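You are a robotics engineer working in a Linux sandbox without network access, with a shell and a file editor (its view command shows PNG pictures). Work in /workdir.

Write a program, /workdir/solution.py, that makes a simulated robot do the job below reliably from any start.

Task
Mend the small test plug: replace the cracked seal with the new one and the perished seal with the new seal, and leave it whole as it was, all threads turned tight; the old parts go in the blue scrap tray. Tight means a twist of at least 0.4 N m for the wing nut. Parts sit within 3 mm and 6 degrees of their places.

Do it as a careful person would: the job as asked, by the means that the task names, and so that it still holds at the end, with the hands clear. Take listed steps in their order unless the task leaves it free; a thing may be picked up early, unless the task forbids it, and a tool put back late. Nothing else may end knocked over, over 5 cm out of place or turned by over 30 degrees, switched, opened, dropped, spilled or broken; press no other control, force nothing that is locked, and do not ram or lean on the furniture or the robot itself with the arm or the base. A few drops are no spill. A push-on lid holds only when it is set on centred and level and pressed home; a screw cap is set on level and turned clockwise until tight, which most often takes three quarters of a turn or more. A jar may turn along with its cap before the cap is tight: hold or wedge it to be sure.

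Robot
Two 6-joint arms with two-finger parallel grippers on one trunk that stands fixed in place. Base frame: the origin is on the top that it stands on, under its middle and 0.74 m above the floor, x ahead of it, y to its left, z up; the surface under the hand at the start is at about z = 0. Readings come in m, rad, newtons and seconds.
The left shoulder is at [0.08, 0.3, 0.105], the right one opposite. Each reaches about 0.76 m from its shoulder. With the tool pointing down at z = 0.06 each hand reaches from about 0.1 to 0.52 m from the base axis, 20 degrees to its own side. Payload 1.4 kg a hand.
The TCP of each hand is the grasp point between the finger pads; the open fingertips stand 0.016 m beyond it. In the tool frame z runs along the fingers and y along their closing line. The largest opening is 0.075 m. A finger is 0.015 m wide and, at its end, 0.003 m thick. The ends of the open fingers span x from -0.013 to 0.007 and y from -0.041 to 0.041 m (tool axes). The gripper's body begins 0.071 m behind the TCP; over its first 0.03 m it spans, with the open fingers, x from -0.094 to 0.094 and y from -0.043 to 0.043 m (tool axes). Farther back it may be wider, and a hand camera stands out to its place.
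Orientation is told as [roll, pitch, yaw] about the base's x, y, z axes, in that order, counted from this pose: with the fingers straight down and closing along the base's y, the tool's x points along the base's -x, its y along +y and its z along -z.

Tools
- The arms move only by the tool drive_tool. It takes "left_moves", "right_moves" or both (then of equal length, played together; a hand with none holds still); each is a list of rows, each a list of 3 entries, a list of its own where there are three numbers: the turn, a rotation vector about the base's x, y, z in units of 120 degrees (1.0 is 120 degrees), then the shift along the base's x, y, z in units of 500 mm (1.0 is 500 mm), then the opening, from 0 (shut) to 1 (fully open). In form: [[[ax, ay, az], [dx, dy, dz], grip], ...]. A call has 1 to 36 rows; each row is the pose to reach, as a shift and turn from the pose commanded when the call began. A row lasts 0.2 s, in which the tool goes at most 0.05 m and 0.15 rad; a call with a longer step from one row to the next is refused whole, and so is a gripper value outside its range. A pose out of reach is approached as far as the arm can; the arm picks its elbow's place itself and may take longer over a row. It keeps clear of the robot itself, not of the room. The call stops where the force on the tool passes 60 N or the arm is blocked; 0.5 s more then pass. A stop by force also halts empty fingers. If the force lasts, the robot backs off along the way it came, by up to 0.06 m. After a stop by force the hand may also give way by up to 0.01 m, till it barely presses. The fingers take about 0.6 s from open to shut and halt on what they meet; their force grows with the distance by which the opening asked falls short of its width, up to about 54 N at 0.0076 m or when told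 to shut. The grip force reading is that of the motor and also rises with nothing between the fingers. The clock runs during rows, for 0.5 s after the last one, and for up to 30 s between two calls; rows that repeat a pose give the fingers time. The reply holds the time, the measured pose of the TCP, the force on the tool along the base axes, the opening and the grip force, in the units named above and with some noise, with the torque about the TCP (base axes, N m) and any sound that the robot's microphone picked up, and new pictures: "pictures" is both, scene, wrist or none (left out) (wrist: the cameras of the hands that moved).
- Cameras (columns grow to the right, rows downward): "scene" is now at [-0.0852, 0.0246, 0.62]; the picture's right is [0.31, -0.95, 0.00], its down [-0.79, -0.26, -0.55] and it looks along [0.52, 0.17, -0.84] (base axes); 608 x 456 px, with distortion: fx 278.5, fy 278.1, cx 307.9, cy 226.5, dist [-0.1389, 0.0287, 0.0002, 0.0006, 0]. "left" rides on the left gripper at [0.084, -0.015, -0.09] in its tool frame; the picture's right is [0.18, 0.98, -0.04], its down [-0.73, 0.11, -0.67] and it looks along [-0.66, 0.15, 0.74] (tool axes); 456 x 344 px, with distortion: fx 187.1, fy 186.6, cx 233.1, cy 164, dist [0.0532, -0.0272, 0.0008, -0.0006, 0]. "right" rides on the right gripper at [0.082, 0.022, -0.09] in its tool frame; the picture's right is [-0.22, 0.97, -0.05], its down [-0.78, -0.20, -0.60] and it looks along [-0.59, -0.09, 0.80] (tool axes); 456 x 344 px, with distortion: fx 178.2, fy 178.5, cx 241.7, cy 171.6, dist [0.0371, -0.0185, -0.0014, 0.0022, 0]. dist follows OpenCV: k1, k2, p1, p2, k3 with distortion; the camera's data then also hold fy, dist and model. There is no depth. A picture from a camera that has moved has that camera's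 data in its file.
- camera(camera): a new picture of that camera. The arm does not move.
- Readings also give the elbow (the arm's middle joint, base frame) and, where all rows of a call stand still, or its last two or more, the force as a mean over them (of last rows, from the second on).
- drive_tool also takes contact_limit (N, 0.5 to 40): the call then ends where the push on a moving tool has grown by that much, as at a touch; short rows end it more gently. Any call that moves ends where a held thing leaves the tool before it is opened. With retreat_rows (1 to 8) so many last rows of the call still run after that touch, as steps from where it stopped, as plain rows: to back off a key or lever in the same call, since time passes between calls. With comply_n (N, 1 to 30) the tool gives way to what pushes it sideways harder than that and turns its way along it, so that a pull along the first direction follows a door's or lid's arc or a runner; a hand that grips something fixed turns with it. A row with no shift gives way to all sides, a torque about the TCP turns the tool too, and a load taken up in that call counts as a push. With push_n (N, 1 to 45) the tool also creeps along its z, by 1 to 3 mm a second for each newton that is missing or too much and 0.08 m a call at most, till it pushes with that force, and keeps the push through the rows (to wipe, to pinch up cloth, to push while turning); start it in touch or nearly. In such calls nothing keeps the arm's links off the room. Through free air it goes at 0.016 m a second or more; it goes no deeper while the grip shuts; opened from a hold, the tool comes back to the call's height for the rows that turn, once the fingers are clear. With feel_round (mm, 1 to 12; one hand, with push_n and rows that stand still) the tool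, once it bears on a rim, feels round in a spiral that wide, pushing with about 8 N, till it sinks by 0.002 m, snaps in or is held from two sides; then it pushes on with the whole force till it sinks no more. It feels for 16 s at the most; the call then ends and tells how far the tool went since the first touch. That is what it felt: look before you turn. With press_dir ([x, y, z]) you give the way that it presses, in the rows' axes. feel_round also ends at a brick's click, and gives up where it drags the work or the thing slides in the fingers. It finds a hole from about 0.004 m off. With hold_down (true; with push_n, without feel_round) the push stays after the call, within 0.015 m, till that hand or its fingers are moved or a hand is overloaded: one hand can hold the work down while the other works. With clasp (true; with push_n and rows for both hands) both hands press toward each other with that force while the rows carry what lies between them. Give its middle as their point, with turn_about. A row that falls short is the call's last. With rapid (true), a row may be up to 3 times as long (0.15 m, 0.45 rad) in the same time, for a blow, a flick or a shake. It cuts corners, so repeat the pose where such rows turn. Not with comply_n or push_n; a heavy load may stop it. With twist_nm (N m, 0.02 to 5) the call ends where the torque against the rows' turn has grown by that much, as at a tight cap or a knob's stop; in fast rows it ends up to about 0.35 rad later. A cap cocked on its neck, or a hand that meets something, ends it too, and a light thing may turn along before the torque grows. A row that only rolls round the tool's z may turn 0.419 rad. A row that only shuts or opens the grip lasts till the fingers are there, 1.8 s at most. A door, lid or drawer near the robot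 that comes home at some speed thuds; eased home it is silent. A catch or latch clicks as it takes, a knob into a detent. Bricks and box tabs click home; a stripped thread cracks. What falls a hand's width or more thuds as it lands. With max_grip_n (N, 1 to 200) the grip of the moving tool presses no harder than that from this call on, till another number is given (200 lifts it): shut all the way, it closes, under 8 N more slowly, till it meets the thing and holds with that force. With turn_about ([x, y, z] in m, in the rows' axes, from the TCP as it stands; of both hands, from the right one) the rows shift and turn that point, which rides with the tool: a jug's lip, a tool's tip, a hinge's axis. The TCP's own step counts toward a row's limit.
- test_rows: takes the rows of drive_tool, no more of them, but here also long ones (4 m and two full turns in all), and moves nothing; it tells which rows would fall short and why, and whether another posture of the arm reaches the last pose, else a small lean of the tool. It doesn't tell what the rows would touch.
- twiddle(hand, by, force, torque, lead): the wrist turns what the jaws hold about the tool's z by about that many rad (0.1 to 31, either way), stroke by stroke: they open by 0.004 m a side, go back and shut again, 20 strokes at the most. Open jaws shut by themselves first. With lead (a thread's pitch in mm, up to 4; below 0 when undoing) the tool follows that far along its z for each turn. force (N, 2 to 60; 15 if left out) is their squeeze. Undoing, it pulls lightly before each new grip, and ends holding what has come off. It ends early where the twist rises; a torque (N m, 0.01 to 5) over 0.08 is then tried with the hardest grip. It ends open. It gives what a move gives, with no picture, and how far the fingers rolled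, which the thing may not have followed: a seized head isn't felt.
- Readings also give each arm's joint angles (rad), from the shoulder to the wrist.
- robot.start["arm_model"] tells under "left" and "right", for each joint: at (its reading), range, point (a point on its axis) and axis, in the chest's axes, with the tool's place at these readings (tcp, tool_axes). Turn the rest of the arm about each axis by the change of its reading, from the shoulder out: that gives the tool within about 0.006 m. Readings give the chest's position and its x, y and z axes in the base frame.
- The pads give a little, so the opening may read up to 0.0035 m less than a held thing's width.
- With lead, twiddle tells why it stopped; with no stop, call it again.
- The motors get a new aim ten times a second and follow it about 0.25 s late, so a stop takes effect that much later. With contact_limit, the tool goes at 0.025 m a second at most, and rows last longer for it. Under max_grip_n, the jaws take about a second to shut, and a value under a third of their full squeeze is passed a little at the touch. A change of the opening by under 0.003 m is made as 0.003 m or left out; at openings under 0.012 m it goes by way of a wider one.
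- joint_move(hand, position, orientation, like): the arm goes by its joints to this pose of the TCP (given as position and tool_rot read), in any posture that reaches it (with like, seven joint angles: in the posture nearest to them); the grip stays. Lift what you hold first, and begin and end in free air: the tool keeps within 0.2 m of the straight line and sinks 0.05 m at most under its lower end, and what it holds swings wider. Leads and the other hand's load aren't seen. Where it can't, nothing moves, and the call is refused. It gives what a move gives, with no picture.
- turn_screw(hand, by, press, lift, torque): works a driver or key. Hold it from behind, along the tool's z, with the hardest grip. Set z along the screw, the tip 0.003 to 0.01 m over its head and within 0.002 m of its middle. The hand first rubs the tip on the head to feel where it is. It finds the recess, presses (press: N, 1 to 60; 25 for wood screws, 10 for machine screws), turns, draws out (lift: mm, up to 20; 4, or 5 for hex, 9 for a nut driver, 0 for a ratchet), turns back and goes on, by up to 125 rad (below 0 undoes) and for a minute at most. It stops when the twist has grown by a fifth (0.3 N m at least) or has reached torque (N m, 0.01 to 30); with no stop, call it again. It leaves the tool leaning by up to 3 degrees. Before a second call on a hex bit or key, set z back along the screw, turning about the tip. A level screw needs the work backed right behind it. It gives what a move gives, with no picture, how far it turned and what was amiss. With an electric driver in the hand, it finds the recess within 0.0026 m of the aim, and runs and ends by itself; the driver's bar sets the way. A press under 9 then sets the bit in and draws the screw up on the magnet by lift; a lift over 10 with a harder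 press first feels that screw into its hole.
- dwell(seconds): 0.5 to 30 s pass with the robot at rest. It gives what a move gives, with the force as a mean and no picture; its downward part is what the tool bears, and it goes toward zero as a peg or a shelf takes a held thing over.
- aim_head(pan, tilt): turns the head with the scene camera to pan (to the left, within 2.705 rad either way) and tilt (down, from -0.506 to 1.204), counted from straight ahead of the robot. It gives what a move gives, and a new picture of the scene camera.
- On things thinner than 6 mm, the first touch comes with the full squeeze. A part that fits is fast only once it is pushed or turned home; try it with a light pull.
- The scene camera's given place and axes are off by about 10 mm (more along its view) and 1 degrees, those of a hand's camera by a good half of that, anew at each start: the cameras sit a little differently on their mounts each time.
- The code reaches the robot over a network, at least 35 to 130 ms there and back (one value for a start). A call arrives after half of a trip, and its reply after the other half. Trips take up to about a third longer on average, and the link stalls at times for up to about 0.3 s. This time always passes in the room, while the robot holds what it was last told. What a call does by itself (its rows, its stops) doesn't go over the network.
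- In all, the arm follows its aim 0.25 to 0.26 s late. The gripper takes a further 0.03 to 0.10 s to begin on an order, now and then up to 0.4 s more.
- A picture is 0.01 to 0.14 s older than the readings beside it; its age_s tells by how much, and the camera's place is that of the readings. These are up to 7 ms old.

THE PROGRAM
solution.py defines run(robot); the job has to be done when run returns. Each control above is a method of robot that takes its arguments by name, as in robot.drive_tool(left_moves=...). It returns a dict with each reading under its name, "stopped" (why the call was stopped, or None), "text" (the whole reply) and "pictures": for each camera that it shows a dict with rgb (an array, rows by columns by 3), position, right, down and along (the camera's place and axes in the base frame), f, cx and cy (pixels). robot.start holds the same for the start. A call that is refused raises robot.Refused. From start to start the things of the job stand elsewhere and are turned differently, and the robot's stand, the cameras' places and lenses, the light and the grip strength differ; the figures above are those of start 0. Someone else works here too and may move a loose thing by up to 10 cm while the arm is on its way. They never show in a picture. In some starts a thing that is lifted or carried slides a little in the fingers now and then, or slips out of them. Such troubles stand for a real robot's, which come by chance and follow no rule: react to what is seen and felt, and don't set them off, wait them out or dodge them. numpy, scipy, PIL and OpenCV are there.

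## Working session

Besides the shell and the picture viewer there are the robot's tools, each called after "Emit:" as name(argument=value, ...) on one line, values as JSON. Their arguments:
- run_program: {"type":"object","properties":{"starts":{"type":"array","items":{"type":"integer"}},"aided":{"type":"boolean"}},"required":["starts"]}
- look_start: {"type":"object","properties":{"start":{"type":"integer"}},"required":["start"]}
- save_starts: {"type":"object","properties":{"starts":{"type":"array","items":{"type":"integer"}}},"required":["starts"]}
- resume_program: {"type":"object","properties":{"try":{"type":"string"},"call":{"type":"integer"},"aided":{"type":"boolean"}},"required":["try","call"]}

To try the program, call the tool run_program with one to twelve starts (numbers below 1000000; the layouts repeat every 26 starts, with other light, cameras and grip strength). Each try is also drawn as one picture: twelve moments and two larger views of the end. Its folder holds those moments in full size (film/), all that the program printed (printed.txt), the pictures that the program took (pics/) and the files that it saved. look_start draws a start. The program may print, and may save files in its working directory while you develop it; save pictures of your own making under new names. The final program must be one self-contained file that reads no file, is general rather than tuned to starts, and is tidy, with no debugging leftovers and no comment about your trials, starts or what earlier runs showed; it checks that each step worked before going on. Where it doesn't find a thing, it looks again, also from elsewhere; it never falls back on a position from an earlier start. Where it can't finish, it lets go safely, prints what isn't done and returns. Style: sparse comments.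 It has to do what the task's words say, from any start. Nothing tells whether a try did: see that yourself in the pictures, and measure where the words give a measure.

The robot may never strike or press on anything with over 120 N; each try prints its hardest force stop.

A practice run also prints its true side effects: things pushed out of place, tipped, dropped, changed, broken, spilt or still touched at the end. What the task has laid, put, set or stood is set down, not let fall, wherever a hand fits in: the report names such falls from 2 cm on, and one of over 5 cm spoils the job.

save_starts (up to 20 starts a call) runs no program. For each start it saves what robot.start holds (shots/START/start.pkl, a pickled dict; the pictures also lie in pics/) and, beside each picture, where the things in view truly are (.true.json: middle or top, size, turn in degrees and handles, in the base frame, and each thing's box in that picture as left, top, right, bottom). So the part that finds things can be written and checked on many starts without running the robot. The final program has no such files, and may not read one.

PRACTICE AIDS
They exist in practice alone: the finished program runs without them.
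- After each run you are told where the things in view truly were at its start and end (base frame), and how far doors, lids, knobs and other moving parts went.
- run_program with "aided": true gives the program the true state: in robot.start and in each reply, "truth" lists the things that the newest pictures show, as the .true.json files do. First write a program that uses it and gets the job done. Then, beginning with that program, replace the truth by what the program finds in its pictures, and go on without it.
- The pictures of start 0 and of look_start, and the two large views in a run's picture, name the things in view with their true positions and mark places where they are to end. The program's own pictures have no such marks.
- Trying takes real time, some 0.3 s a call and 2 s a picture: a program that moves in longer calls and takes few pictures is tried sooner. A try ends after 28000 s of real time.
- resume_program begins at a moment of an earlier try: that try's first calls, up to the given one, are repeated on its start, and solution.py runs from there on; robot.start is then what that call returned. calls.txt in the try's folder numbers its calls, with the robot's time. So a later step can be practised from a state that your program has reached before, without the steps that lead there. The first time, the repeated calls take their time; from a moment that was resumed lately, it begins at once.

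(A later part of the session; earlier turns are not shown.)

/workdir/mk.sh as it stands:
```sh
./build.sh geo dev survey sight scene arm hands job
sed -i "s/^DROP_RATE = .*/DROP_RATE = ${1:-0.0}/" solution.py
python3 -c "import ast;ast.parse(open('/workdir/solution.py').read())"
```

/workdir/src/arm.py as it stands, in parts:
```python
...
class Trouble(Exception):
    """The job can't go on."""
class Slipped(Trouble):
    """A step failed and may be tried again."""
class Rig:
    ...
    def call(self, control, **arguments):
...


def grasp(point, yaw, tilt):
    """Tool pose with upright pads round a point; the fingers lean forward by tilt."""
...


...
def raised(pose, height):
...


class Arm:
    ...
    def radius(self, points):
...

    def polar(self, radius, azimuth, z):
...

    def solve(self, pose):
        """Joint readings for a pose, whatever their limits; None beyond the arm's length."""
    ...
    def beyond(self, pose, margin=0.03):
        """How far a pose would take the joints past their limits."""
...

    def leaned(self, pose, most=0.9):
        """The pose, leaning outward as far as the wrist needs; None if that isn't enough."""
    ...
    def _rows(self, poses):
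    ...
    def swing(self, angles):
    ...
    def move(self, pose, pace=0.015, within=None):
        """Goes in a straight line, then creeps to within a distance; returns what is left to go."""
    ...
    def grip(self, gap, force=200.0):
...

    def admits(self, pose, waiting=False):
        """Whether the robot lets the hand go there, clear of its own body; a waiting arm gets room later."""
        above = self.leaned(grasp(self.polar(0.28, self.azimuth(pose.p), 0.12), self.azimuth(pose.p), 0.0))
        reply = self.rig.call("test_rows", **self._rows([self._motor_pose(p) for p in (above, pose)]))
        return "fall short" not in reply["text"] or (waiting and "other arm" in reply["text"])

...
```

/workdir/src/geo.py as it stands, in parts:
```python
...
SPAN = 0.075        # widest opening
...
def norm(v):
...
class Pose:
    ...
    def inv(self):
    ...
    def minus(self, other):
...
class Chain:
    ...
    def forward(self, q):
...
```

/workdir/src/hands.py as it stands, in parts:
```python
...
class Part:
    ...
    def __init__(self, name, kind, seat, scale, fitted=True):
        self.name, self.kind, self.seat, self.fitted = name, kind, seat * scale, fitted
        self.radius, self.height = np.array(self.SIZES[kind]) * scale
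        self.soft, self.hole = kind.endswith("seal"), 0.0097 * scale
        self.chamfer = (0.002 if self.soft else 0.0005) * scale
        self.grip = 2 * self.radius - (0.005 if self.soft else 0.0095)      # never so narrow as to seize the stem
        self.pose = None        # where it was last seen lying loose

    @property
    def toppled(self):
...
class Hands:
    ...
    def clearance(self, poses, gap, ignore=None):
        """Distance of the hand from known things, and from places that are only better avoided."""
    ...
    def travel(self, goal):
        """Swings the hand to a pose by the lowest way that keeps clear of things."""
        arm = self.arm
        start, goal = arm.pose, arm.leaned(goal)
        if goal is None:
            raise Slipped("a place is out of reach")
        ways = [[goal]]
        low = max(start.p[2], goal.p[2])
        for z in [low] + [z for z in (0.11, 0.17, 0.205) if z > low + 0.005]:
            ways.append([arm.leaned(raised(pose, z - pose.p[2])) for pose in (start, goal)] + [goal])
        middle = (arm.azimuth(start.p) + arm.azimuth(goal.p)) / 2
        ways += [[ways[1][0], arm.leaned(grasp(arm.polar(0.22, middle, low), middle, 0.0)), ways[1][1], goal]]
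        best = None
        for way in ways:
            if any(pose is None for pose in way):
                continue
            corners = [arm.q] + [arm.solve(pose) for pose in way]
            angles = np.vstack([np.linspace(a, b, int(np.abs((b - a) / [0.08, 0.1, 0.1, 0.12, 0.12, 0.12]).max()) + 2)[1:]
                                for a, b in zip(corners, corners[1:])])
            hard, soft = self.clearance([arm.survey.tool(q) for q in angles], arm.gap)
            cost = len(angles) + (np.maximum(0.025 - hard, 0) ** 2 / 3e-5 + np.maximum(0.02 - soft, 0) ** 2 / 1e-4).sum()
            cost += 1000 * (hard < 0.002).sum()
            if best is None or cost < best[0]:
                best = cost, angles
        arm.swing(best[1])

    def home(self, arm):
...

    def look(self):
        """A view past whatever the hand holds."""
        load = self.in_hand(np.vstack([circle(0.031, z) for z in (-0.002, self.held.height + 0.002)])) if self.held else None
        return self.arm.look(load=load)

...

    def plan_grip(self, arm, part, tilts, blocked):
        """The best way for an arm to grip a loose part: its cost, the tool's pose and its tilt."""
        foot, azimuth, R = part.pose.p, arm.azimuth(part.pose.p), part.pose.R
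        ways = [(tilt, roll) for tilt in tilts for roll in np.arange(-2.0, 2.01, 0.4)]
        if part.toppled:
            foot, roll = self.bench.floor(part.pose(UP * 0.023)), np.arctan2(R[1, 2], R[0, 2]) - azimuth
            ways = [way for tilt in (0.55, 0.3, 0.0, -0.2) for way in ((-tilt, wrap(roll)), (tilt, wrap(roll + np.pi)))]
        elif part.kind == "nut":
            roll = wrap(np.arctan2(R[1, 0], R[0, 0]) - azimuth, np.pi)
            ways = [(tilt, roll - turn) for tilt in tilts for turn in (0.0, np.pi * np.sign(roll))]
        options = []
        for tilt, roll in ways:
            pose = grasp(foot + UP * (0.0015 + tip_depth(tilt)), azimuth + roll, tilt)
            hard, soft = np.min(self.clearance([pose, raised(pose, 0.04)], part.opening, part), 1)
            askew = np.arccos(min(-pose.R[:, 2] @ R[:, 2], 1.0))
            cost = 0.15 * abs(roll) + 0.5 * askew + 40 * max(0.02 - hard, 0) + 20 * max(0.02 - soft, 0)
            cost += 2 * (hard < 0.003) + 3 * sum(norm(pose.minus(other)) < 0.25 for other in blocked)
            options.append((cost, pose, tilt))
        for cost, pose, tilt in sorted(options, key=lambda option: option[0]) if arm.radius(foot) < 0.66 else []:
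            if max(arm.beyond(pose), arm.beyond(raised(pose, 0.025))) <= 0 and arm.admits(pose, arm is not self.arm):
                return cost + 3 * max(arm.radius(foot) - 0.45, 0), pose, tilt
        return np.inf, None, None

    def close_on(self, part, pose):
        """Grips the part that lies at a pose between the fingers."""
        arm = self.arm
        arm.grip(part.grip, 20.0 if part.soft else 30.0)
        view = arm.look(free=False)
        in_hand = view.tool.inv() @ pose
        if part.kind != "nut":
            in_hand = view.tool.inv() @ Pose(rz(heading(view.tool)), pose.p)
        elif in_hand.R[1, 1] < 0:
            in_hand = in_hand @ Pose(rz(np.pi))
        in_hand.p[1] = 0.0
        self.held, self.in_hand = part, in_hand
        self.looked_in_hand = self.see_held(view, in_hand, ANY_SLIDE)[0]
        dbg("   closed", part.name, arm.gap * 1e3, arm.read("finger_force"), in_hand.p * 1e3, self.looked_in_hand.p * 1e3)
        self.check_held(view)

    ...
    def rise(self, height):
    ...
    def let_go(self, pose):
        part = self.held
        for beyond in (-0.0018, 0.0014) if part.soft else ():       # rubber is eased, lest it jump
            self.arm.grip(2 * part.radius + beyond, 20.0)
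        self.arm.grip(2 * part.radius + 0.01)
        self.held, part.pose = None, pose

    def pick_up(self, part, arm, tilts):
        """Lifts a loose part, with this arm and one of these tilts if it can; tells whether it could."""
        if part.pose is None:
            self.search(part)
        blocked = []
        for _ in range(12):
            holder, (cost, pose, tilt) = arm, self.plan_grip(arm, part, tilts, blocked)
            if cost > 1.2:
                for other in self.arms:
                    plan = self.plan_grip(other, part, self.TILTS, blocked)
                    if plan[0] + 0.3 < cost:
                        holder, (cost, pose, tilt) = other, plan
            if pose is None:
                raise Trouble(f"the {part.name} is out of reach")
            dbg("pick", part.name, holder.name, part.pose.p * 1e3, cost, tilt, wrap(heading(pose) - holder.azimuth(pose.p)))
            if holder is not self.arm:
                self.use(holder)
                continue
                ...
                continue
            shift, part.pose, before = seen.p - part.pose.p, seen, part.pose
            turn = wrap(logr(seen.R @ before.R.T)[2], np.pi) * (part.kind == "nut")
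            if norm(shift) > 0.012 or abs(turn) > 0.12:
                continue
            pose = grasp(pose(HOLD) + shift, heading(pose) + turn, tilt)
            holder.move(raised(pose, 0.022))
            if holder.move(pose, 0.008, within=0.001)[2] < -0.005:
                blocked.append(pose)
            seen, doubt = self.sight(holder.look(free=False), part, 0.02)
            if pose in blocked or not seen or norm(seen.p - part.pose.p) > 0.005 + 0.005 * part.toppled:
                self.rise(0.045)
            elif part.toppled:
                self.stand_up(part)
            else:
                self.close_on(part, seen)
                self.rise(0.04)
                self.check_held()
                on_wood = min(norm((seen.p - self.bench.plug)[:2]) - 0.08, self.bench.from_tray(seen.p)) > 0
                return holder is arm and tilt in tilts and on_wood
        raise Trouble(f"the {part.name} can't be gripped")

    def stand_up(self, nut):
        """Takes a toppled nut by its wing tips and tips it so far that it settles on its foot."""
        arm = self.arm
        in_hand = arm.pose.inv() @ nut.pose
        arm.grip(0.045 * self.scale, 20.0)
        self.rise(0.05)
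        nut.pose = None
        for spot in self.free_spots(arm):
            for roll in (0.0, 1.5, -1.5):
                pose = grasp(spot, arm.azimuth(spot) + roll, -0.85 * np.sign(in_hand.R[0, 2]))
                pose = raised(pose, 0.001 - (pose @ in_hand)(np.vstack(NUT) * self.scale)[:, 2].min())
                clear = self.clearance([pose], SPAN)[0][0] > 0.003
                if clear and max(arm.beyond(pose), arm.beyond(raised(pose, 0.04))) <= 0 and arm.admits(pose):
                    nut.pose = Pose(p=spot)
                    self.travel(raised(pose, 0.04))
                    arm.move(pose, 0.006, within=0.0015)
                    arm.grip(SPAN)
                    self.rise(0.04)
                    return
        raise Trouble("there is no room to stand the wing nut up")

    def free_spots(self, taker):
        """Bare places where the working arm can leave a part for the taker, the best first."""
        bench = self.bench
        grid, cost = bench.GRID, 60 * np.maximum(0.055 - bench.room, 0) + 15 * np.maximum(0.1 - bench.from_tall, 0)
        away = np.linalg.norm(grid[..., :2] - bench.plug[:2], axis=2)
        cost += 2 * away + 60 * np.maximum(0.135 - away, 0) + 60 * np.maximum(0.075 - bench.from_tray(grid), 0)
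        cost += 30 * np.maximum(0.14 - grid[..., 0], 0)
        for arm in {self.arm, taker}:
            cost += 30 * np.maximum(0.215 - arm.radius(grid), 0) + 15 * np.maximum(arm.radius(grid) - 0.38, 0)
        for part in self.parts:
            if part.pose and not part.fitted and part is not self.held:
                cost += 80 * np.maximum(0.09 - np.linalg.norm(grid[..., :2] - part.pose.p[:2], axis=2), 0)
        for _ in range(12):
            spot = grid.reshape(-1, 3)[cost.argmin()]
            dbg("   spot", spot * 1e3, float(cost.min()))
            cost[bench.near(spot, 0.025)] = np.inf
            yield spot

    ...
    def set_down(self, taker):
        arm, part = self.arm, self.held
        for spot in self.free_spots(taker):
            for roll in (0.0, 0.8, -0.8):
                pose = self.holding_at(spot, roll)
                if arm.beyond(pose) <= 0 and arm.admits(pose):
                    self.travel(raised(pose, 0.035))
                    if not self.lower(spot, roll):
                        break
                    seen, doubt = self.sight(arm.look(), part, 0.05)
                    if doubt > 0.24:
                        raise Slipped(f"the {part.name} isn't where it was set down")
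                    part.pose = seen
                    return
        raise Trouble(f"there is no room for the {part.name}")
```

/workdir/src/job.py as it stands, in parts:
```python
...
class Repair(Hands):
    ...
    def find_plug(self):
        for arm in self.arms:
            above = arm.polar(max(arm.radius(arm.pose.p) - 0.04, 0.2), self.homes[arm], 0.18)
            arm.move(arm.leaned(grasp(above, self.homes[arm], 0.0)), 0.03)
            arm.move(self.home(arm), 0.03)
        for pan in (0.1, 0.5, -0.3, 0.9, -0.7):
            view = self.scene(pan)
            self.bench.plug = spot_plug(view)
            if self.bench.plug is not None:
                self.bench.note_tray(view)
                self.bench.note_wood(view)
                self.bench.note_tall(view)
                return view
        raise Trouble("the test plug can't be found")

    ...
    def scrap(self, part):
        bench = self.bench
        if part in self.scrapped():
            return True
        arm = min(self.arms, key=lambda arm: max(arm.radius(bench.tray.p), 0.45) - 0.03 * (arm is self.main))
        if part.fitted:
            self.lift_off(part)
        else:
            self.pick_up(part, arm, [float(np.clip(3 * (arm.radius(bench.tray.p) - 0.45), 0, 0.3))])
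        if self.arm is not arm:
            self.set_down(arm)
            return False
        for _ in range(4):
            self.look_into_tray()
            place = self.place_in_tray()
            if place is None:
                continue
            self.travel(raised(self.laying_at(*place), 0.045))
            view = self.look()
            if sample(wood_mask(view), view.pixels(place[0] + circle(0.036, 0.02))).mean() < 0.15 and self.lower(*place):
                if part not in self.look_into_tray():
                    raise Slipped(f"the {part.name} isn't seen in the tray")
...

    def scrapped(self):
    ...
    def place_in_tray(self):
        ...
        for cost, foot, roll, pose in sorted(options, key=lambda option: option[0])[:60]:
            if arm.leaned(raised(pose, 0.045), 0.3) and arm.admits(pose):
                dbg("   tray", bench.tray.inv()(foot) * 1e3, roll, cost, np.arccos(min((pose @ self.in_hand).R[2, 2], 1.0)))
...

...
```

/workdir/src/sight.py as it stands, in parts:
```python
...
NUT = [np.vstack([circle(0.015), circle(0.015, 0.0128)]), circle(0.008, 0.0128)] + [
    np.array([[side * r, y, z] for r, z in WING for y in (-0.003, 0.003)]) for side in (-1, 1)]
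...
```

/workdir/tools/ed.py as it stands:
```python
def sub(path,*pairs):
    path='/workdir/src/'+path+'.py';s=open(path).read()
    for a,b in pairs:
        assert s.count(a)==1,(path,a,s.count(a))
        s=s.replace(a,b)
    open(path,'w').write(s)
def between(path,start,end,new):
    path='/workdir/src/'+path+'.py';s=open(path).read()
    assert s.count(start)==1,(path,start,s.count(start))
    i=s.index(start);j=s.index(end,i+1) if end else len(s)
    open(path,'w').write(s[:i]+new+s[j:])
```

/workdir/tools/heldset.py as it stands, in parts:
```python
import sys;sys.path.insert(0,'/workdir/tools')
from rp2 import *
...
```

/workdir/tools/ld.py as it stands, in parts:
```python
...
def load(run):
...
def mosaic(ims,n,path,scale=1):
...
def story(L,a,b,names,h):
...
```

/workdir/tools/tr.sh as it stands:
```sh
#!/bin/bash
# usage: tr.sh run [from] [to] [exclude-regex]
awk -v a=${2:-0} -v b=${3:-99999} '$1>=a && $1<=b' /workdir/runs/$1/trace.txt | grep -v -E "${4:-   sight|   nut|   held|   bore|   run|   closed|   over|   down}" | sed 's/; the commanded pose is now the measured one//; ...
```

```bash
cd /workdir; W=330 bash tools/tr.sh 021_start24 552 580 "   bore|   held|   nut|   sight" | head -30; W=330 bash tools/tr.sh 021_start22 440 460 "   bore|   held|   nut|   sight" | head; W=250 bash tools/tr.sh 021_start25 660 710 "   bore|   held|   nut|   sight" | head -30; python3 - <<'E'
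import sys;sys.path.insert(0,'tools')
from ld import *
L=load('021_start24')
story(L,560,570,['wing nut'],'left')
print(L[565][2]['text'][:1500])
print(L[0][2]['arm_model']['left']['range'])
L=load('021_start25')
story(L,668,686,['wing nut'],'left')
E
```

```text
552 pick wing nut left [245.78 269.32 18.49] 1.823 -0.55 0.459
563 spot [276. 320. 0.] 0.27
565 >> drive_tool left hand out of reach, approached as far as the arm can: row 13 (row 13: the arm would meet the robot's body; short by 0.005 m and 0.14 rad)
565 SLIPPED out of reach [([0.257, 0.304, 0.058], -84.0, 61)]
578 pick wing nut left [270.72 306.59 18.49] 0.955 -0.3 0.211
440 >> test_rows right hand would fall short: row 2 (row 2: the arm would meet the other arm; short by 0.044 m and 0.122 rad; no clear posture reaches the last pose from here; it does with the tool turned by [0.087, -
441 >> test_rows right hand would fall short: row 2 (row 2: the arm would meet the other arm; short by 0.052 m and 0.14 rad; no clear posture reaches the last pose from here; it does with the tool turned by [0.244, 0.
   (+12)
454 tray [ 33. -10. 6.] -0.7 2.024 0.154
455 >> drive_tool right hand out of reach, approached as far as the arm can: row 5 (row 5: the arm would meet the other arm; short by 0.005 m and 0.035 rad)
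455 SLIPPED out of reach [([0.274, 0.142, 0.071], None, None)]
457 spot [216. -56. 0.] 0.306
458 DROP cracked seal [0.2484, 0.0069, 0.0723] [([0.257, -0.002, 0.0], None, None)]
459 SLIPPED the held thing left the tool [([0.257, -0.002, 0.0], None, None)]
661 on stem pressure plate [0.6 0.42 0.52 0.38] 0 new seal [0.22 0.52]
661 STEP put_on wing nut
663 pick wing nut left [375.05 277.24 18.64] 1.745 0.3 1.112
674 spot [332. 284. 0.] 0.271
680 pick wing nut left [332. 284. 0.] 0.029 0.04 0.059
686 pick wing nut left [334.11 281.84 18.64] 4.105 0.2 -1.456
699 spot [332. 284. 0.] 0.271
699 spot [368. 296. 0.] 0.271
699 spot [256. 164. 0.] 0.272
699 spot [396. 300. 0.] 0.275
699 spot [248. 140. 0.] 0.291
699 spot [344. 308. 0.] 0.306
699 spot [308. 292. 0.] 0.309
699 spot [380. 320. 0.] 0.316
699 spot [240. 116. 0.] 0.317
699 spot [228. 164. 0.] 0.328
699 spot [320. 316. 0.] 0.339
699 spot [236. 88. 0.] 0.345
560 drive 1 [0.2726, 0.2747, 0.021] [-0.014, 0.576, 0.359] 0.0749 0.0 [2.4, 0.5, 1.6] ([0.26, 0.272, 0.01], -71.0, 121) 
561 camer 0 ([0.26, 0.272, 0.01], -71.0, 121) 
562 drive 2 [0.2724, 0.2748, 0.0199] [-0.014, 0.573, 0.358] 0.0554 18.7 [0.6, -0.2, 1.8] ([0.26, 0.272, 0.01], -71.0, 121) 
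563 drive 5 [0.2745, 0.2756, 0.0627] [-0.016, 0.569, 0.358] 0.0554 17.8 [1.6, 0.3, -1.4] ([0.262, 0.272, 0.052], -71.0, 121) 
565 drive 16 [0.259, 0.3039, 0.0724] [-0.089, -0.49, 0.148] 0.0554 18.1 [0.6, -0.7, 0.4] ([0.257, 0.304, 0.058], -84.0, 61) 
566 drive 1 [0.2591, 0.3044, 0.0724] [-0.089, -0.49, 0.148] 0.0554 18.8 [0.1, 0.5, 0.0] ([0.257, 0.304, 0.058], -84.0, 61) 
567 drive 2 [0.2598, 0.3045, 0.0726] [-0.089, -0.494, 0.148] 0.0749 0.0 [-0.1, -0.3, -0.5] ([0.286, 0.308, 0.01], -76.0, 121) 
568 drive 16 [0.2496, 0.1871, 0.172] [-0.025, -0.009, -0.541] 0.0749 0.1 [-0.6, 0.1, -1.1] ([0.286, 0.308, 0.01], -76.0, 121) 
569 drive 1 [0.2481, 0.1874, 0.1652] [-0.026, 0.004, -0.539] 0.0749 0.0 [0.4, 0.4, 1.2] ([0.286, 0.308, 0.01], -76.0, 121) 
t: 740.6
left_position: [0.259, 0.3039, 0.0724]
left_tool_rot: [-0.089, -0.49, 0.148]
left_ft_force: [0.6, -0.7, 0.4]
left_torque: [-0.02, 0.0, -0.01]
left_finger_gap: 0.0554
left_finger_force: 18.1
left_joint angles: [-0.08, -0.595, 0.0, 2.484, 0.759, 1.513, 0.059]
left_elbow: [-0.0681, 0.2901, 0.324]
left hand out of reach, approached as far as the arm can: row 13 (row 13: the arm would meet the robot's body; short by 0.005 m and 0.14 rad)
right_position: [0.2531, -0.2992, 0.1897]
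right_tool_rot: [-0.002, -0.112, 0.002]
right_ft_force: [-0.3, -0.1, 0.5]
right_torque: [-0.03, 0.03, 0.01]
right_finger_gap: 0.0749
right_finger_force: 0.0
right_joint angles: [0.005, -0.199, 0.0, 1.731, 1.497, 1.573, 0.003]
right_elbow: [0.028, -0.3001, 0.364]
left joints allow a turn about the tool's z of: [0.0, -2.269]
chest position: [0.0001, -0.0001, 0.1049]
chest axes: [[1.0, 0.0, 0.0], [0.0, 1.0, 0.0], [0.0, 0.0, 1.0]]
head pan, tilt: [-0.497, 1.002]
[[-2.58309, 3.01942], [-1.53589, 2.05949], [0.0, 0.0], [0.03491, 3.05433], [-1.53589, 1.53589], [0.03491, 3.10669], [-2.05949, 2.05949]]
668 drive 2 [0.3729, 0.2663, 0.045] [-0.005, -0.361, 0.997] 0.0751 0.1 [-1.6, 0.6, -0.1] ([0.375, 0.272, 0.008], -35.0, 121) 
669 drive 3 [0.3753, 0.266, 0.0224] [-0.007, -0.363, 0.995] 0.0751 0.1 [0.6, -0.8, 1.7] ([0.375, 0.272, 0.008], -35.0, 121) 
670 drive 1 [0.3742, 0.2652, 0.0186] [-0.005, -0.363, 0.993] 0.0751 0.1 [0.0, -0.7, 0.3] ([0.375, 0.272, 0.008], -35.0, 121) 
671 drive 1 [0.3742, 0.2652, 0.0187] [-0.005, -0.363, 0.993] 0.0751 0.1 [0.1, -0.5, 0.1] ([0.375, 0.272, 0.008], -35.0, 121) 
672 camer 0 ([0.375, 0.272, 0.008], -35.0, 121) 
673 drive 2 [0.3736, 0.2645, 0.0164] [-0.007, -0.36, 0.988] 0.0555 18.1 [-0.4, 0.4, -0.4] ([0.376, 0.272, 0.008], -35.0, 122) 
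674 drive 5 [0.3697, 0.2641, 0.0601] [0.004, -0.354, 0.983] 0.0555 18.0 [-0.6, 0.1, -1.4] ([0.372, 0.271, 0.051], -35.0, 121) 
676 drive 20 [0.333, 0.2986, 0.0613] [0.065, 0.782, 1.482] 0.0555 18.3 [-2.0, -1.1, -0.3] ([0.34, 0.296, 0.056], -7.0, 57) 
677 drive 7 [0.3337, 0.299, 0.0234] [0.061, 0.782, 1.478] 0.0555 17.9 [0.6, 0.9, 2.4] ([0.34, 0.297, 0.018], -7.0, 57) 
678 drive 2 [0.3344, 0.2986, 0.0235] [0.063, 0.78, 1.484] 0.0751 0.1 [-0.2, 0.7, 1.2] ([0.341, 0.275, 0.008], 0.0, 121) 
679 drive 5 [0.3324, 0.2977, 0.0588] [0.073, 0.787, 1.491] 0.0751 0.0 [-0.3, -0.5, -0.4] ([0.341, 0.275, 0.008], 0.0, 121) 
681 drive 2 [0.3325, 0.2972, 0.0604] [0.07, 0.782, 1.489] 0.047 0.0 [0.4, -0.2, -0.9] ([0.341, 0.275, 0.008], 0.0, 121) 
682 drive 18 [0.3385, 0.2886, 0.0626] [0.049, -0.063, 0.05] 0.047 0.0 [0.9, -0.4, 0.7] ([0.341, 0.275, 0.008], 0.0, 121) 
683 drive 1 [0.3384, 0.2888, 0.0626] [0.049, -0.063, 0.05] 0.047 0.1 [0.1, 0.3, 0.4] ([0.341, 0.275, 0.008], 0.0, 121) 
684 camer 0 ([0.341, 0.275, 0.008], 0.0, 121) 
```

```bash
cd /workdir && python3 - <<'E'
import sys;sys.path.insert(0,'tools')
from ld import *
L=load('021_start24')
for n in range(0,9):
    o=L[n][2]
    print(n,L[n][0],list(L[n][1]),o.get('left_position'),o.get('left_tool_rot'),o.get('right_position'),o.get('right_tool_rot'),[(t['centre'],t.get('yaw'),t.get('size')) for t in o.get('truth',[]) if t['name']=='leaflet'])
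P=L[0][2]['pictures']
n=[i for i in range(20) if L[i][0]=='aim_head'][0]
mosaic([P['scene']['rgb'],L[n][2]['pictures']['scene']['rgb'],P['right']['rgb']],3,'view/a.png')
E
```

```text
0 start [] [0.3985, 0.2964, 0.1272] [-0.005, 0.019, 0.0] [0.306, -0.2986, 0.1776] [-0.011, -0.478, 0.021] [([0.373, -0.077, 0.129], -142.0, [0.411, 0.188, 0.26])]
1 camera ['camera'] None None None None [([0.373, -0.077, 0.129], -142.0, [0.411, 0.188, 0.26])]
2 camera ['camera'] None None None None [([0.373, -0.077, 0.129], -142.0, [0.411, 0.188, 0.26])]
3 drive_tool ['left_moves'] [0.3592, 0.2978, 0.1868] [-0.004, -0.101, -0.007] [0.3059, -0.2986, 0.1776] [-0.011, -0.478, 0.021] [([0.373, -0.077, 0.129], -142.0, [0.411, 0.188, 0.26])]
4 drive_tool ['left_moves'] [0.2515, 0.2976, 0.1881] [-0.004, -0.108, -0.008] [0.306, -0.2986, 0.1776] [-0.011, -0.478, 0.021] [([0.373, -0.077, 0.129], -142.0, [0.411, 0.188, 0.26])]
5 drive_tool ['right_moves'] [0.2516, 0.2974, 0.1881] [-0.004, -0.108, -0.008] [0.2652, -0.2982, 0.1895] [-0.002, -0.096, 0.009] [([0.372, -0.077, 0.129], -142.0, [0.411, 0.188, 0.26])]
6 drive_tool ['right_moves'] [0.2516, 0.2973, 0.1881] [-0.004, -0.108, -0.008] [0.2531, -0.2994, 0.1897] [-0.002, -0.113, 0.0] [([0.368, -0.075, 0.129], -143.0, [0.411, 0.188, 0.26])]
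7 aim_head ['pan', 'tilt'] [0.2516, 0.2974, 0.1881] [-0.004, -0.108, -0.008] [0.2532, -0.2992, 0.1897] [-0.002, -0.112, 0.002] [([0.368, -0.075, 0.129], -143.0, [0.411, 0.188, 0.26])]
8 drive_tool ['left_moves'] [0.1542, 0.0066, 0.1927] [-0.016, -0.129, -1.263] [0.2531, -0.2992, 0.1897] [-0.002, -0.112, 0.002] [([0.368, -0.075, 0.129], -143.0, [0.411, 0.188, 0.26])]
```

View /workdir/view/a.png

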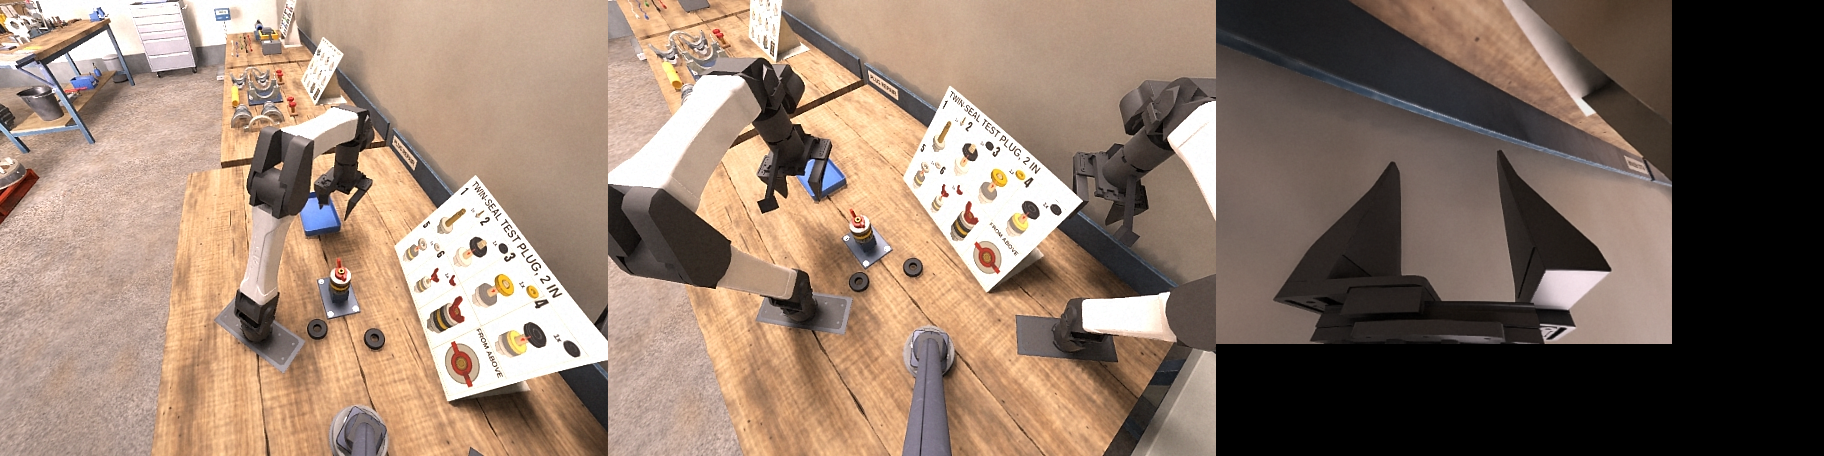

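```bash
cd /workdir && python3 - <<'E'
import pickle,json,glob
for s in range(0,40):
    try: o=pickle.load(open(f'shots/{s}/start.pkl','rb'))
    except Exception as e: continue
    T={}
    for f in glob.glob(f'shots/{s}/**/*.true.json',recursive=True):
        j=json.load(open(f))
        for t in (j if isinstance(j,list) else j.get('things',[])):
            if 'centre' in t: T[t['name']]=t
    g=lambda n:T.get(n,{}).get('centre',[0,0])[:2]
    if s<26 or s in (26,27,28): print(s,[round(x,2) for x in o['left_position']],round(o['left_tool_rot'][1],1),[round(x,2) for x in o['right_position']],round(o['right_tool_rot'][1],1),'plug',g('wing nut'),'tray',g('blue scrap tray'),'leaf',g('leaflet'),T.get('leaflet',{}).get('yaw'))
E
```

```text
0 [0.4, 0.3, 0.13] 0.0 [0.3, -0.3, 0.18] -0.5 plug [0.318, 0.148] tray [0.436, 0.279] leaf [0.475, -0.131] -136.0
1 [0.4, 0.3, 0.11] 0.0 [0.4, -0.3, 0.12] 0.0 plug [0.351, -0.013] tray [0.286, 0.266] leaf [0.602, 0.013] -104.0
2 [0.4, 0.3, 0.11] 0.0 [0.39, -0.3, 0.12] 0.0 plug [0.383, 0.119] tray [0.617, 0.311] leaf [0.554, -0.038] -127.0
3 [0.4, 0.3, 0.11] 0.0 [0.4, -0.3, 0.12] 0.0 plug [0.358, 0.043] tray [0.264, 0.313] leaf [0.637, -0.024] -83.0
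4 [0.4, 0.3, 0.11] 0.0 [0.4, -0.3, 0.12] 0.0 plug [0.385, 0.042] tray [0.361, 0.349] leaf [0.663, -0.017] -96.0
5 [0.4, 0.3, 0.11] 0.0 [0.39, -0.22, 0.12] 0.0 plug [0.36, 0.186] tray [0.509, 0.336] leaf [0.609, 0.014] -142.0
6 [0.4, 0.3, 0.11] 0.0 [0.4, -0.3, 0.12] 0.0 plug [0.37, 0.166] tray [0.447, 0.388] leaf [0.621, 0.066] -134.0
7 [0.4, 0.3, 0.11] 0.0 [0.4, -0.3, 0.12] 0.0 plug [0.382, -0.048] tray [0.317, 0.249] leaf [0.657, -0.091] -91.0
8 [0.4, 0.3, 0.12] 0.0 [0.39, -0.22, 0.13] 0.0 plug [0.344, -0.061] tray [0.583, 0.009] leaf [0.377, -0.35] -174.0
9 [0.4, 0.3, 0.12] 0.0 [0.31, -0.3, 0.12] 0.0 plug [0.296, 0.165] tray [0.494, 0.347] leaf [0.537, -0.043] -128.0
10 [0.4, 0.3, 0.11] 0.0 [0.4, -0.3, 0.12] 0.0 plug [0.343, 0.064] tray [0.269, 0.33] leaf [0.561, 0.058] -93.0
11 [0.4, 0.3, 0.13] 0.0 [0.39, -0.22, 0.13] 0.0 plug [0.356, 0.214] tray [0.457, 0.373] leaf [0.649, 0.043] -141.0
12 [0.4, 0.3, 0.1] 0.0 [0.4, -0.3, 0.12] 0.0 plug [0.366, -0.055] tray [0.346, 0.21] leaf [0.651, -0.055] -90.0
13 [0.4, 0.3, 0.1] 0.0 [0.39, -0.22, 0.13] 0.0 plug [0.357, 0.206] tray [0.419, 0.367] leaf [0.578, 0.06] -130.0
14 [0.4, 0.3, 0.12] 0.0 [0.31, -0.3, 0.13] 0.0 plug [0.394, 0.139] tray [0.54, 0.369] leaf [0.526, -0.077] -130.0
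15 [0.4, 0.3, 0.12] 0.0 [0.31, -0.3, 0.13] 0.0 plug [0.318, 0.131] tray [0.536, 0.299] leaf [0.496, -0.048] -135.0
16 [0.4, 0.3, 0.11] 0.0 [0.4, -0.3, 0.12] 0.0 plug [0.356, -0.034] tray [0.398, 0.237] leaf [0.648, -0.124] -80.0
17 [0.4, 0.3, 0.11] 0.0 [0.4, -0.3, 0.12] 0.0 plug [0.378, 0.142] tray [0.495, 0.377] leaf [0.542, 0.01] -137.0
18 [0.4, 0.3, 0.1] 0.0 [0.39, -0.22, 0.12] 0.0 plug [0.392, 0.216] tray [0.56, 0.314] leaf [0.619, 0.02] -145.0
19 [0.4, 0.3, 0.15] 0.0 [0.39, -0.22, 0.13] 0.0 plug [0.38, 0.236] tray [0.59, 0.418] leaf [0.516, 0.029] -156.0
20 [0.31, 0.3, 0.13] 0.0 [0.4, -0.3, 0.12] 0.0 plug [0.34, -0.037] tray [0.258, 0.166] leaf [0.573, 0.175] -45.0
21 [0.4, 0.3, 0.12] 0.0 [0.3, -0.24, 0.12] 0.0 plug [0.338, 0.228] tray [0.555, 0.395] leaf [0.599, 0.07] -136.0
22 [0.4, 0.3, 0.11] 0.0 [0.4, -0.3, 0.12] 0.0 plug [0.388, -0.072] tray [0.275, 0.121] leaf [0.61, 0.073] -86.0
23 [0.4, 0.3, 0.11] 0.0 [0.4, -0.3, 0.12] 0.0 plug [0.315, -0.017] tray [0.228, 0.238] leaf [0.585, 0.019] -91.0
24 [0.4, 0.3, 0.13] 0.0 [0.31, -0.3, 0.18] -0.5 plug [0.246, 0.186] tray [0.465, 0.39] leaf [0.373, -0.077] -142.0
25 [0.4, 0.3, 0.11] 0.0 [0.39, -0.22, 0.12] 0.0 plug [0.401, 0.169] tray [0.547, 0.371] leaf [0.628, 0.021] -142.0
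26 [0.4, 0.3, 0.13] 0.0 [0.3, -0.3, 0.18] -0.5 plug [0.318, 0.148] tray [0.436, 0.279] leaf [0.476, -0.13] -136.0
27 [0.4, 0.3, 0.11] 0.0 [0.4, -0.3, 0.12] 0.0 plug [0.351, -0.013] tray [0.286, 0.266] leaf [0.602, 0.013] -104.0
28 [0.4, 0.3, 0.11] 0.0 [0.39, -0.3, 0.12] 0.0 plug [0.383, 0.119] tray [0.617, 0.311] leaf [0.554, -0.038] -127.0
```

```bash
cd /workdir && cat > /tmp/e.py <<'E'
import sys;sys.path.insert(0,'/workdir/tools')
from ed import *
between('arm','    def admits(self','    def look(self','''    def objection(self, angles):
        """What the robot has against a way through these joint readings, if anything."""
        poses = [self.chain.forward(q)[0] for q in angles[::-(len(angles) // 36 + 1)][::-1]]
        text = self.rig.call("test_rows", **self._rows(poses))["text"]
        return text if "fall short" in text else None

    def admits(self, pose, waiting=False):
        """Whether the hand can come down to a pose, clear of the robot's body; a waiting arm gets room later."""
        azimuth = self.azimuth(pose.p)
        if self.beyond(pose) > 0:
            return False
        way = [self.leaned(grasp(self.polar(0.28, azimuth, 0.12), azimuth, 0.0)), self.leaned(raised(pose, 0.045), 0.3), pose]
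        if None in way:
            return False
        objection = self.objection([self.solve(corner) for corner in way])
        return not objection or (waiting and "other arm" in objection)

''')
sub('hands',('''        best = None
        for way in ways:
            if any(pose is None for pose in way):
''','''        options = []
        for way in ways:
            if None in way:
'''),
('''            cost += 1000 * (hard < 0.002).sum()
            if best is None or cost < best[0]:
                best = cost, angles
        arm.swing(best[1])
''','''            options.append((cost + 1000 * (hard < 0.002).sum(), angles))
        options.sort(key=lambda option: option[0])
        allowed = (angles for cost, angles in options if cost < options[0][0] + 300 and not arm.objection(angles))
        arm.swing(next(allowed, options[0][1]))
'''),
('''        self.pose = None        # where it was last seen lying loose
''','''        self.pose = None        # where it was last seen lying loose
        self.laid, self.blocked = True, []
'''),
('def plan_grip(self, arm, part, tilts, blocked)','def plan_grip(self, arm, part, tilts)'),
('cost += 2 * (hard < 0.003) + 3 * sum(norm(pose.minus(other)) < 0.25 for other in blocked)',
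 'cost += 3 * sum(norm(pose.minus(other) * [20, 20, 20, 1, 1, 1]) < 0.25 for other in part.blocked)'),
('options.append((cost, pose, tilt))','options.append((cost + 2 * (hard < 0.003), pose, tilt))'),
('if max(arm.beyond(pose), arm.beyond(raised(pose, 0.025))) <= 0 and arm.admits','if arm.beyond(raised(pose, 0.025)) <= 0 and arm.admits'),
('        blocked = []\n',''),('self.plan_grip(arm, part, tilts, blocked)','self.plan_grip(arm, part, tilts)'),('self.TILTS, blocked)','self.TILTS)'),
('''                blocked.append(pose)
''','''                self.rise(0.045)
                break
'''),('if pose in blocked or not seen','if not seen'),
('''        raise Trouble(f"the {part.name} can't be gripped")''','''        part.blocked.append(pose)
        raise Slipped(f"the {part.name} can't be gripped")'''),
('self.stand_up(part)','self.stand_up(part, tilt)'),
('        self.held, self.in_hand = part, in_hand\n','        self.held, self.in_hand, part.laid, part.blocked = part, in_hand, False, []\n'),
('        self.held, part.pose = None, pose\n','        self.held, part.pose, part.laid = None, pose, True\n'),
('if arm.beyond(pose) <= 0 and arm.admits(pose):','if arm.admits(pose):'))
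between('hands','    def stand_up(self','    def free_spots(self','''    def stand_up(self, nut, tilt):
        """Takes a toppled nut by its wing tips and tips it onto its foot, or lays it where that can be done."""
        arm = self.arm
        in_hand = arm.pose.inv() @ nut.pose
        side, corners = np.sign(in_hand.R[0, 2]), in_hand(np.vstack(NUT) * self.scale)
        stands = np.arccos(nut.pose.R[2, 2]) - side * tilt - 0.85 < 0.76

        def landing(spot, roll, lean):
            pose = grasp(spot, arm.azimuth(spot) + roll, lean)
            pose = raised(pose, 0.001 - pose(corners)[:, 2].min())
            hard, soft = self.clearance([pose], SPAN, nut)
            return pose if hard[0] > 0.003 and soft[0] > 0 and arm.admits(pose) else None

        for spot in self.free_spots(arm):
            for roll in (0.0, 1.5, -1.5, 0.8, -0.8, 1.9, -1.9):
                pose = landing(spot, roll, -0.85 * side if stands else tilt)
                if pose and (stands or landing(spot, roll, 0.6 * side)):
                    arm.grip(0.045 * self.scale, 20.0)
                    self.rise(0.05)
                    nut.pose = Pose(p=spot) if stands else pose @ in_hand
                    self.travel(raised(pose, 0.045))
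                    arm.move(pose, 0.006, within=0.0015)
                    arm.grip(SPAN)
                    self.rise(0.04)
                    return
        raise Trouble("there is no room to stand the wing nut up")

''')
sub('job',('''        for arm in self.arms:
            above = arm.polar(max(arm.radius(arm.pose.p) - 0.04, 0.2), self.homes[arm], 0.18)
            arm.move(arm.leaned(grasp(above, self.homes[arm], 0.0)), 0.03)
            arm.move(self.home(arm), 0.03)
''','''        for arm in self.arms:
            if norm(arm.pose.p - self.home(arm).p) > 0.07:
                above = arm.polar(max(arm.radius(arm.pose.p) - 0.04, 0.2), self.homes[arm], 0.18)
                arm.move(arm.leaned(grasp(above, self.homes[arm], 0.0)), 0.03)
                arm.move(self.home(arm), 0.03)
'''),
('''        if part in self.scrapped():
            return True
        arm = min(self.arms, key=lambda arm: max(arm.radius(bench.tray.p), 0.45) - 0.03 * (arm is self.main))
''','''        arm = min(self.arms, key=lambda arm: max(arm.radius(bench.tray.p), 0.45) - 0.03 * (arm is self.main))
        if part in self.scrapped() and (part.laid or part.blocked or self.plan_grip(arm, part, self.TILTS)[0] > 2):
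            return True
'''),
('if arm.leaned(raised(pose, 0.045), 0.3) and arm.admits(pose):','if arm.admits(pose):'))
E
python3 /tmp/e.py && bash mk.sh 0.3 && sed -n '/def pick_up/,/def stand_up/p' src/hands.py
```

```text
    def pick_up(self, part, arm, tilts):
        """Lifts a loose part, with this arm and one of these tilts if it can; tells whether it could."""
        if part.pose is None:
            self.search(part)
        for _ in range(12):
            holder, (cost, pose, tilt) = arm, self.plan_grip(arm, part, tilts)
            if cost > 1.2:
                for other in self.arms:
                    plan = self.plan_grip(other, part, self.TILTS)
                    if plan[0] + 0.3 < cost:
                        holder, (cost, pose, tilt) = other, plan
            if pose is None:
                raise Trouble(f"the {part.name} is out of reach")
            dbg("pick", part.name, holder.name, part.pose.p * 1e3, cost, tilt, wrap(heading(pose) - holder.azimuth(pose.p)))
            if holder is not self.arm:
                self.use(holder)
                continue
            holder.grip(part.opening)
            self.travel(raised(pose, 0.045))
            seen, doubt = self.sight(holder.look(), part, 0.14)
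            if doubt > 0.24:
                self.search(part)
                continue
            shift, part.pose, before = seen.p - part.pose.p, seen, part.pose
            turn = wrap(logr(seen.R @ before.R.T)[2], np.pi) * (part.kind == "nut")
            if norm(shift) > 0.012 or abs(turn) > 0.12:
                continue
            pose = grasp(pose(HOLD) + shift, heading(pose) + turn, tilt)
            holder.move(raised(pose, 0.022))
            if holder.move(pose, 0.008, within=0.001)[2] < -0.005:
                self.rise(0.045)
                break
            seen, doubt = self.sight(holder.look(free=False), part, 0.02)
            if not seen or norm(seen.p - part.pose.p) > 0.005 + 0.005 * part.toppled:
                self.rise(0.045)
            elif part.toppled:
                self.stand_up(part, tilt)
            else:
                self.close_on(part, seen)
                self.rise(0.04)
                self.check_held()
                on_wood = min(norm((seen.p - self.bench.plug)[:2]) - 0.08, self.bench.from_tray(seen.p)) > 0
                return holder is arm and tilt in tilts and on_wood
        part.blocked.append(pose)
        raise Slipped(f"the {part.name} can't be gripped")

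    def stand_up(self, nut, tilt):
```

Emit:
run_program(starts=[24,25,22,21,2,8], aided=true)

```text
start 24: the program ran to its end; ended at 1300 s after 1056 calls; force stops 0; side effects: none; picture: runs/022_start24/film.png
truly, at the start (base frame, m): new seal middle [0.14, 0.182, 0.005]; yellow spacer middle [0.246, 0.186, 0.073], turned -134.0 degrees; new seal middle [0.192, 0.057, 0.005]; pressure plate middle [0.246, 0.186, 0.095], turned -134.0 degrees; wing nut middle [0.246, 0.186, 0.115], turned -134.0 degrees; cracked seal middle [0.246, 0.186, 0.062]; perished seal middle [0.246, 0.186, 0.084]; blue scrap tray inside top [0.465, 0.39, 0.003], turned -134.0 degrees; blue scrap tray middle [0.465, 0.39, 0.014], turned -134.0 degrees; test plug body middle [0.246, 0.186, 0.072], turned -134.0 degrees; leaflet middle [0.373, -0.077, 0.129], turned -142.0 degrees
truly, at the end (base frame, m): new seal middle [0.247, 0.186, 0.063]; yellow spacer middle [0.246, 0.186, 0.073], turned -50.0 degrees; new seal middle [0.247, 0.185, 0.084]; pressure plate middle [0.245, 0.186, 0.095], turned -153.0 degrees; wing nut middle [0.246, 0.186, 0.115], turned -71.0 degrees; cracked seal middle [0.509, 0.415, 0.009]; perished seal middle [0.46, 0.368, 0.009]; test plug body middle [0.246, 0.186, 0.072], turned -136.0 degrees; leaflet middle [0.373, -0.077, 0.129], turned -142.0 degrees; blue scrap tray middle [0.49, 0.392, 0.014], turned -135.0 degrees
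The plug is mended and tight, and the old seals are in the scrap tray.

start 25: the program ran to its end; ended at 1272 s after 1013 calls; force stops 0; side effects: none; picture: runs/022_start25/film.png
truly, at the start (base frame, m): new seal middle [0.248, 0.249, 0.003]; yellow spacer middle [0.401, 0.169, 0.071], turned -141.0 degrees; new seal middle [0.323, 0.096, 0.003]; pressure plate middle [0.401, 0.169, 0.092], turned -141.0 degrees; wing nut middle [0.401, 0.169, 0.113], turned -141.0 degrees; cracked seal middle [0.401, 0.169, 0.06]; perished seal middle [0.401, 0.169, 0.082]; blue scrap tray inside top [0.547, 0.371, 0.001], turned -157.0 degrees; test plug body middle [0.401, 0.169, 0.07], turned -141.0 degrees; blue scrap tray middle [0.547, 0.371, 0.012], turned -157.0 degrees; leaflet middle [0.628, 0.021, 0.138], turned -142.0 degrees
truly, at the end (base frame, m): new seal middle [0.399, 0.169, 0.06]; yellow spacer middle [0.401, 0.169, 0.071], turned -48.0 degrees; new seal middle [0.402, 0.169, 0.082]; pressure plate middle [0.401, 0.169, 0.093], turned -100.0 degrees; wing nut middle [0.401, 0.169, 0.113], turned 0.0 degrees; cracked seal middle [0.597, 0.406, 0.007]; perished seal middle [0.528, 0.359, 0.007]; blue scrap tray inside top [0.558, 0.37, 0.001], turned -157.0 degrees; test plug body middle [0.401, 0.169, 0.07], turned -144.0 degrees; blue scrap tray middle [0.558, 0.37, 0.012], turned -157.0 degrees
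The plug is mended and tight, and the old seals are in the scrap tray.

start 22: the program ran to its end; ended at 4207 s after 4321 calls; force stops 0; side effects: tp nut was dropped, not set down; picture: runs/022_start22/film.png
truly, at the start (base frame, m): new seal middle [0.288, -0.132, 0.0]; yellow spacer middle [0.388, -0.072, 0.068], turned -85.0 degrees; new seal middle [0.488, -0.142, 0.0]; pressure plate middle [0.388, -0.072, 0.089], turned -85.0 degrees; wing nut middle [0.388, -0.072, 0.109], turned -85.0 degrees; cracked seal middle [0.389, -0.072, 0.057]; perished seal middle [0.389, -0.072, 0.078]; blue scrap tray inside top [0.275, 0.121, -0.001], turned -84.0 degrees; test plug body middle [0.388, -0.072, 0.067], turned -85.0 degrees; blue scrap tray middle [0.275, 0.121, 0.01], turned -84.0 degrees; leaflet middle [0.61, 0.073, 0.121], turned -86.0 degrees
truly, at the end (base frame, m): new seal middle [0.288, -0.132, 0.0]; yellow spacer middle [0.359, -0.205, -0.001], turned -24.0 degrees; new seal middle [0.488, -0.142, 0.0]; pressure plate middle [0.258, -0.038, -0.001], turned -20.0 degrees; wing nut middle [0.449, -0.221, 0.005], turned 162.0 degrees; cracked seal middle [0.237, 0.155, 0.022]; perished seal middle [0.276, 0.092, 0.005]; blue scrap tray inside top [0.275, 0.121, -0.001], turned -84.0 degrees; blue scrap tray middle [0.275, 0.121, 0.01], turned -84.0 degrees; test plug body middle [0.389, -0.073, 0.067], turned -85.0 degrees; leaflet middle [0.61, 0.073, 0.121], turned -86.0 degrees
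Stopped: the cracked seal can't be gripped. Not done: scrap the cracked seal, put on the lower new seal, put on the yellow spacer, put on the upper new seal, put on the pressure plate, put on the wing nut, tighten the wing nut.

start 21: the program ran to its end; ended at 1380 s after 1051 calls; force stops 0; side effects: none; picture: runs/022_start21/film.png
truly, at the start (base frame, m): new seal middle [0.226, 0.249, 0.003]; yellow spacer middle [0.338, 0.228, 0.078], turned -137.0 degrees; new seal middle [0.464, 0.243, 0.003]; pressure plate middle [0.338, 0.228, 0.102], turned -137.0 degrees; wing nut middle [0.338, 0.228, 0.124], turned -137.0 degrees; cracked seal middle [0.339, 0.228, 0.066]; perished seal middle [0.339, 0.228, 0.09]; blue scrap tray inside top [0.555, 0.395, 0.0], turned -151.0 degrees; test plug body middle [0.338, 0.228, 0.077], turned -137.0 degrees; blue scrap tray middle [0.555, 0.395, 0.011], turned -151.0 degrees; leaflet middle [0.599, 0.07, 0.135], turned -136.0 degrees
truly, at the end (base frame, m): new seal middle [0.34, 0.228, 0.066]; yellow spacer middle [0.338, 0.228, 0.078], turned -46.0 degrees; new seal middle [0.337, 0.229, 0.09]; pressure plate middle [0.338, 0.228, 0.102], turned -129.0 degrees; wing nut middle [0.338, 0.228, 0.124], turned 116.0 degrees; cracked seal middle [0.596, 0.396, 0.007]; perished seal middle [0.53, 0.393, 0.007]; blue scrap tray inside top [0.555, 0.395, 0.0], turned -151.0 degrees; test plug body middle [0.338, 0.228, 0.077], turned -139.0 degrees; blue scrap tray middle [0.555, 0.395, 0.011], turned -151.0 degrees; leaflet middle [0.599, 0.07, 0.135], turned -136.0 degrees
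The plug is mended and tight, and the old seals are in the scrap tray.

start 2: the program ran to its end; ended at 1758 s after 1442 calls; force stops 0; side effects: none; picture: runs/022_start2/film.png
truly, at the start (base frame, m): new seal middle [0.265, 0.261, 0.003]; yellow spacer middle [0.383, 0.119, 0.07], turned -131.0 degrees; new seal middle [0.142, 0.155, 0.003]; pressure plate middle [0.383, 0.119, 0.092], turned -131.0 degrees; wing nut middle [0.383, 0.119, 0.112], turned -131.0 degrees; cracked seal middle [0.383, 0.119, 0.06]; perished seal middle [0.383, 0.119, 0.081]; blue scrap tray inside top [0.617, 0.311, 0.001], turned -125.0 degrees; test plug body middle [0.383, 0.119, 0.07], turned -131.0 degrees; blue scrap tray middle [0.617, 0.311, 0.013], turned -125.0 degrees; leaflet middle [0.554, -0.038, 0.121], turned -127.0 degrees
truly, at the end (base frame, m): new seal middle [0.381, 0.118, 0.06]; yellow spacer middle [0.383, 0.118, 0.07], turned -94.0 degrees; new seal middle [0.381, 0.119, 0.081]; pressure plate middle [0.383, 0.118, 0.092], turned -101.0 degrees; wing nut middle [0.383, 0.119, 0.112], turned -169.0 degrees; cracked seal middle [0.645, 0.334, 0.007]; perished seal middle [0.606, 0.281, 0.007]; blue scrap tray inside top [0.617, 0.311, 0.001], turned -125.0 degrees; test plug body middle [0.383, 0.119, 0.07], turned -133.0 degrees; blue scrap tray middle [0.617, 0.311, 0.013], turned -125.0 degrees; leaflet middle [0.565, -0.045, 0.121], turned -129.0 degrees
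The plug is mended and tight, and the old seals are in the scrap tray.

start 8: the program ran to its end; ended at 630 s after 542 calls; force stops 0; side effects: none; picture: runs/022_start8/film.png
truly, at the start (base frame, m): new seal middle [0.119, 0.059, 0.005]; yellow spacer middle [0.344, -0.061, 0.07], turned -175.0 degrees; new seal middle [0.343, 0.052, 0.005]; pressure plate middle [0.344, -0.061, 0.091], turned -175.0 degrees; wing nut middle [0.344, -0.061, 0.111], turned -175.0 degrees; cracked seal middle [0.344, -0.061, 0.06]; perished seal middle [0.344, -0.061, 0.081]; blue scrap tray inside top [0.583, 0.009, 0.003], turned -140.0 degrees; leaflet middle [0.377, -0.35, 0.124], turned -174.0 degrees; test plug body middle [0.344, -0.061, 0.07], turned -175.0 degrees; blue scrap tray middle [0.583, 0.009, 0.014], turned -140.0 degrees
truly, at the end (base frame, m): new seal middle [0.119, 0.059, 0.005]; yellow spacer middle [0.209, -0.039, 0.003], turned -95.0 degrees; new seal middle [0.343, 0.052, 0.005]; pressure plate middle [0.26, -0.168, 0.003], turned -128.0 degrees; wing nut middle [0.356, -0.13, 0.009], turned 69.0 degrees; cracked seal middle [0.543, -0.002, 0.016]; perished seal middle [0.575, -0.007, 0.009]; blue scrap tray inside top [0.581, 0.003, 0.003], turned -139.0 degrees; leaflet middle [0.377, -0.35, 0.124], turned -174.0 degrees; test plug body middle [0.343, -0.061, 0.07], turned -175.0 degrees
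Stopped: the cracked seal is out of reach. Not done: scrap the cracked seal, put on the lower new seal, put on the yellow spacer, put on the upper new seal, put on the pressure plate, put on the wing nut, tighten the wing nut.
```

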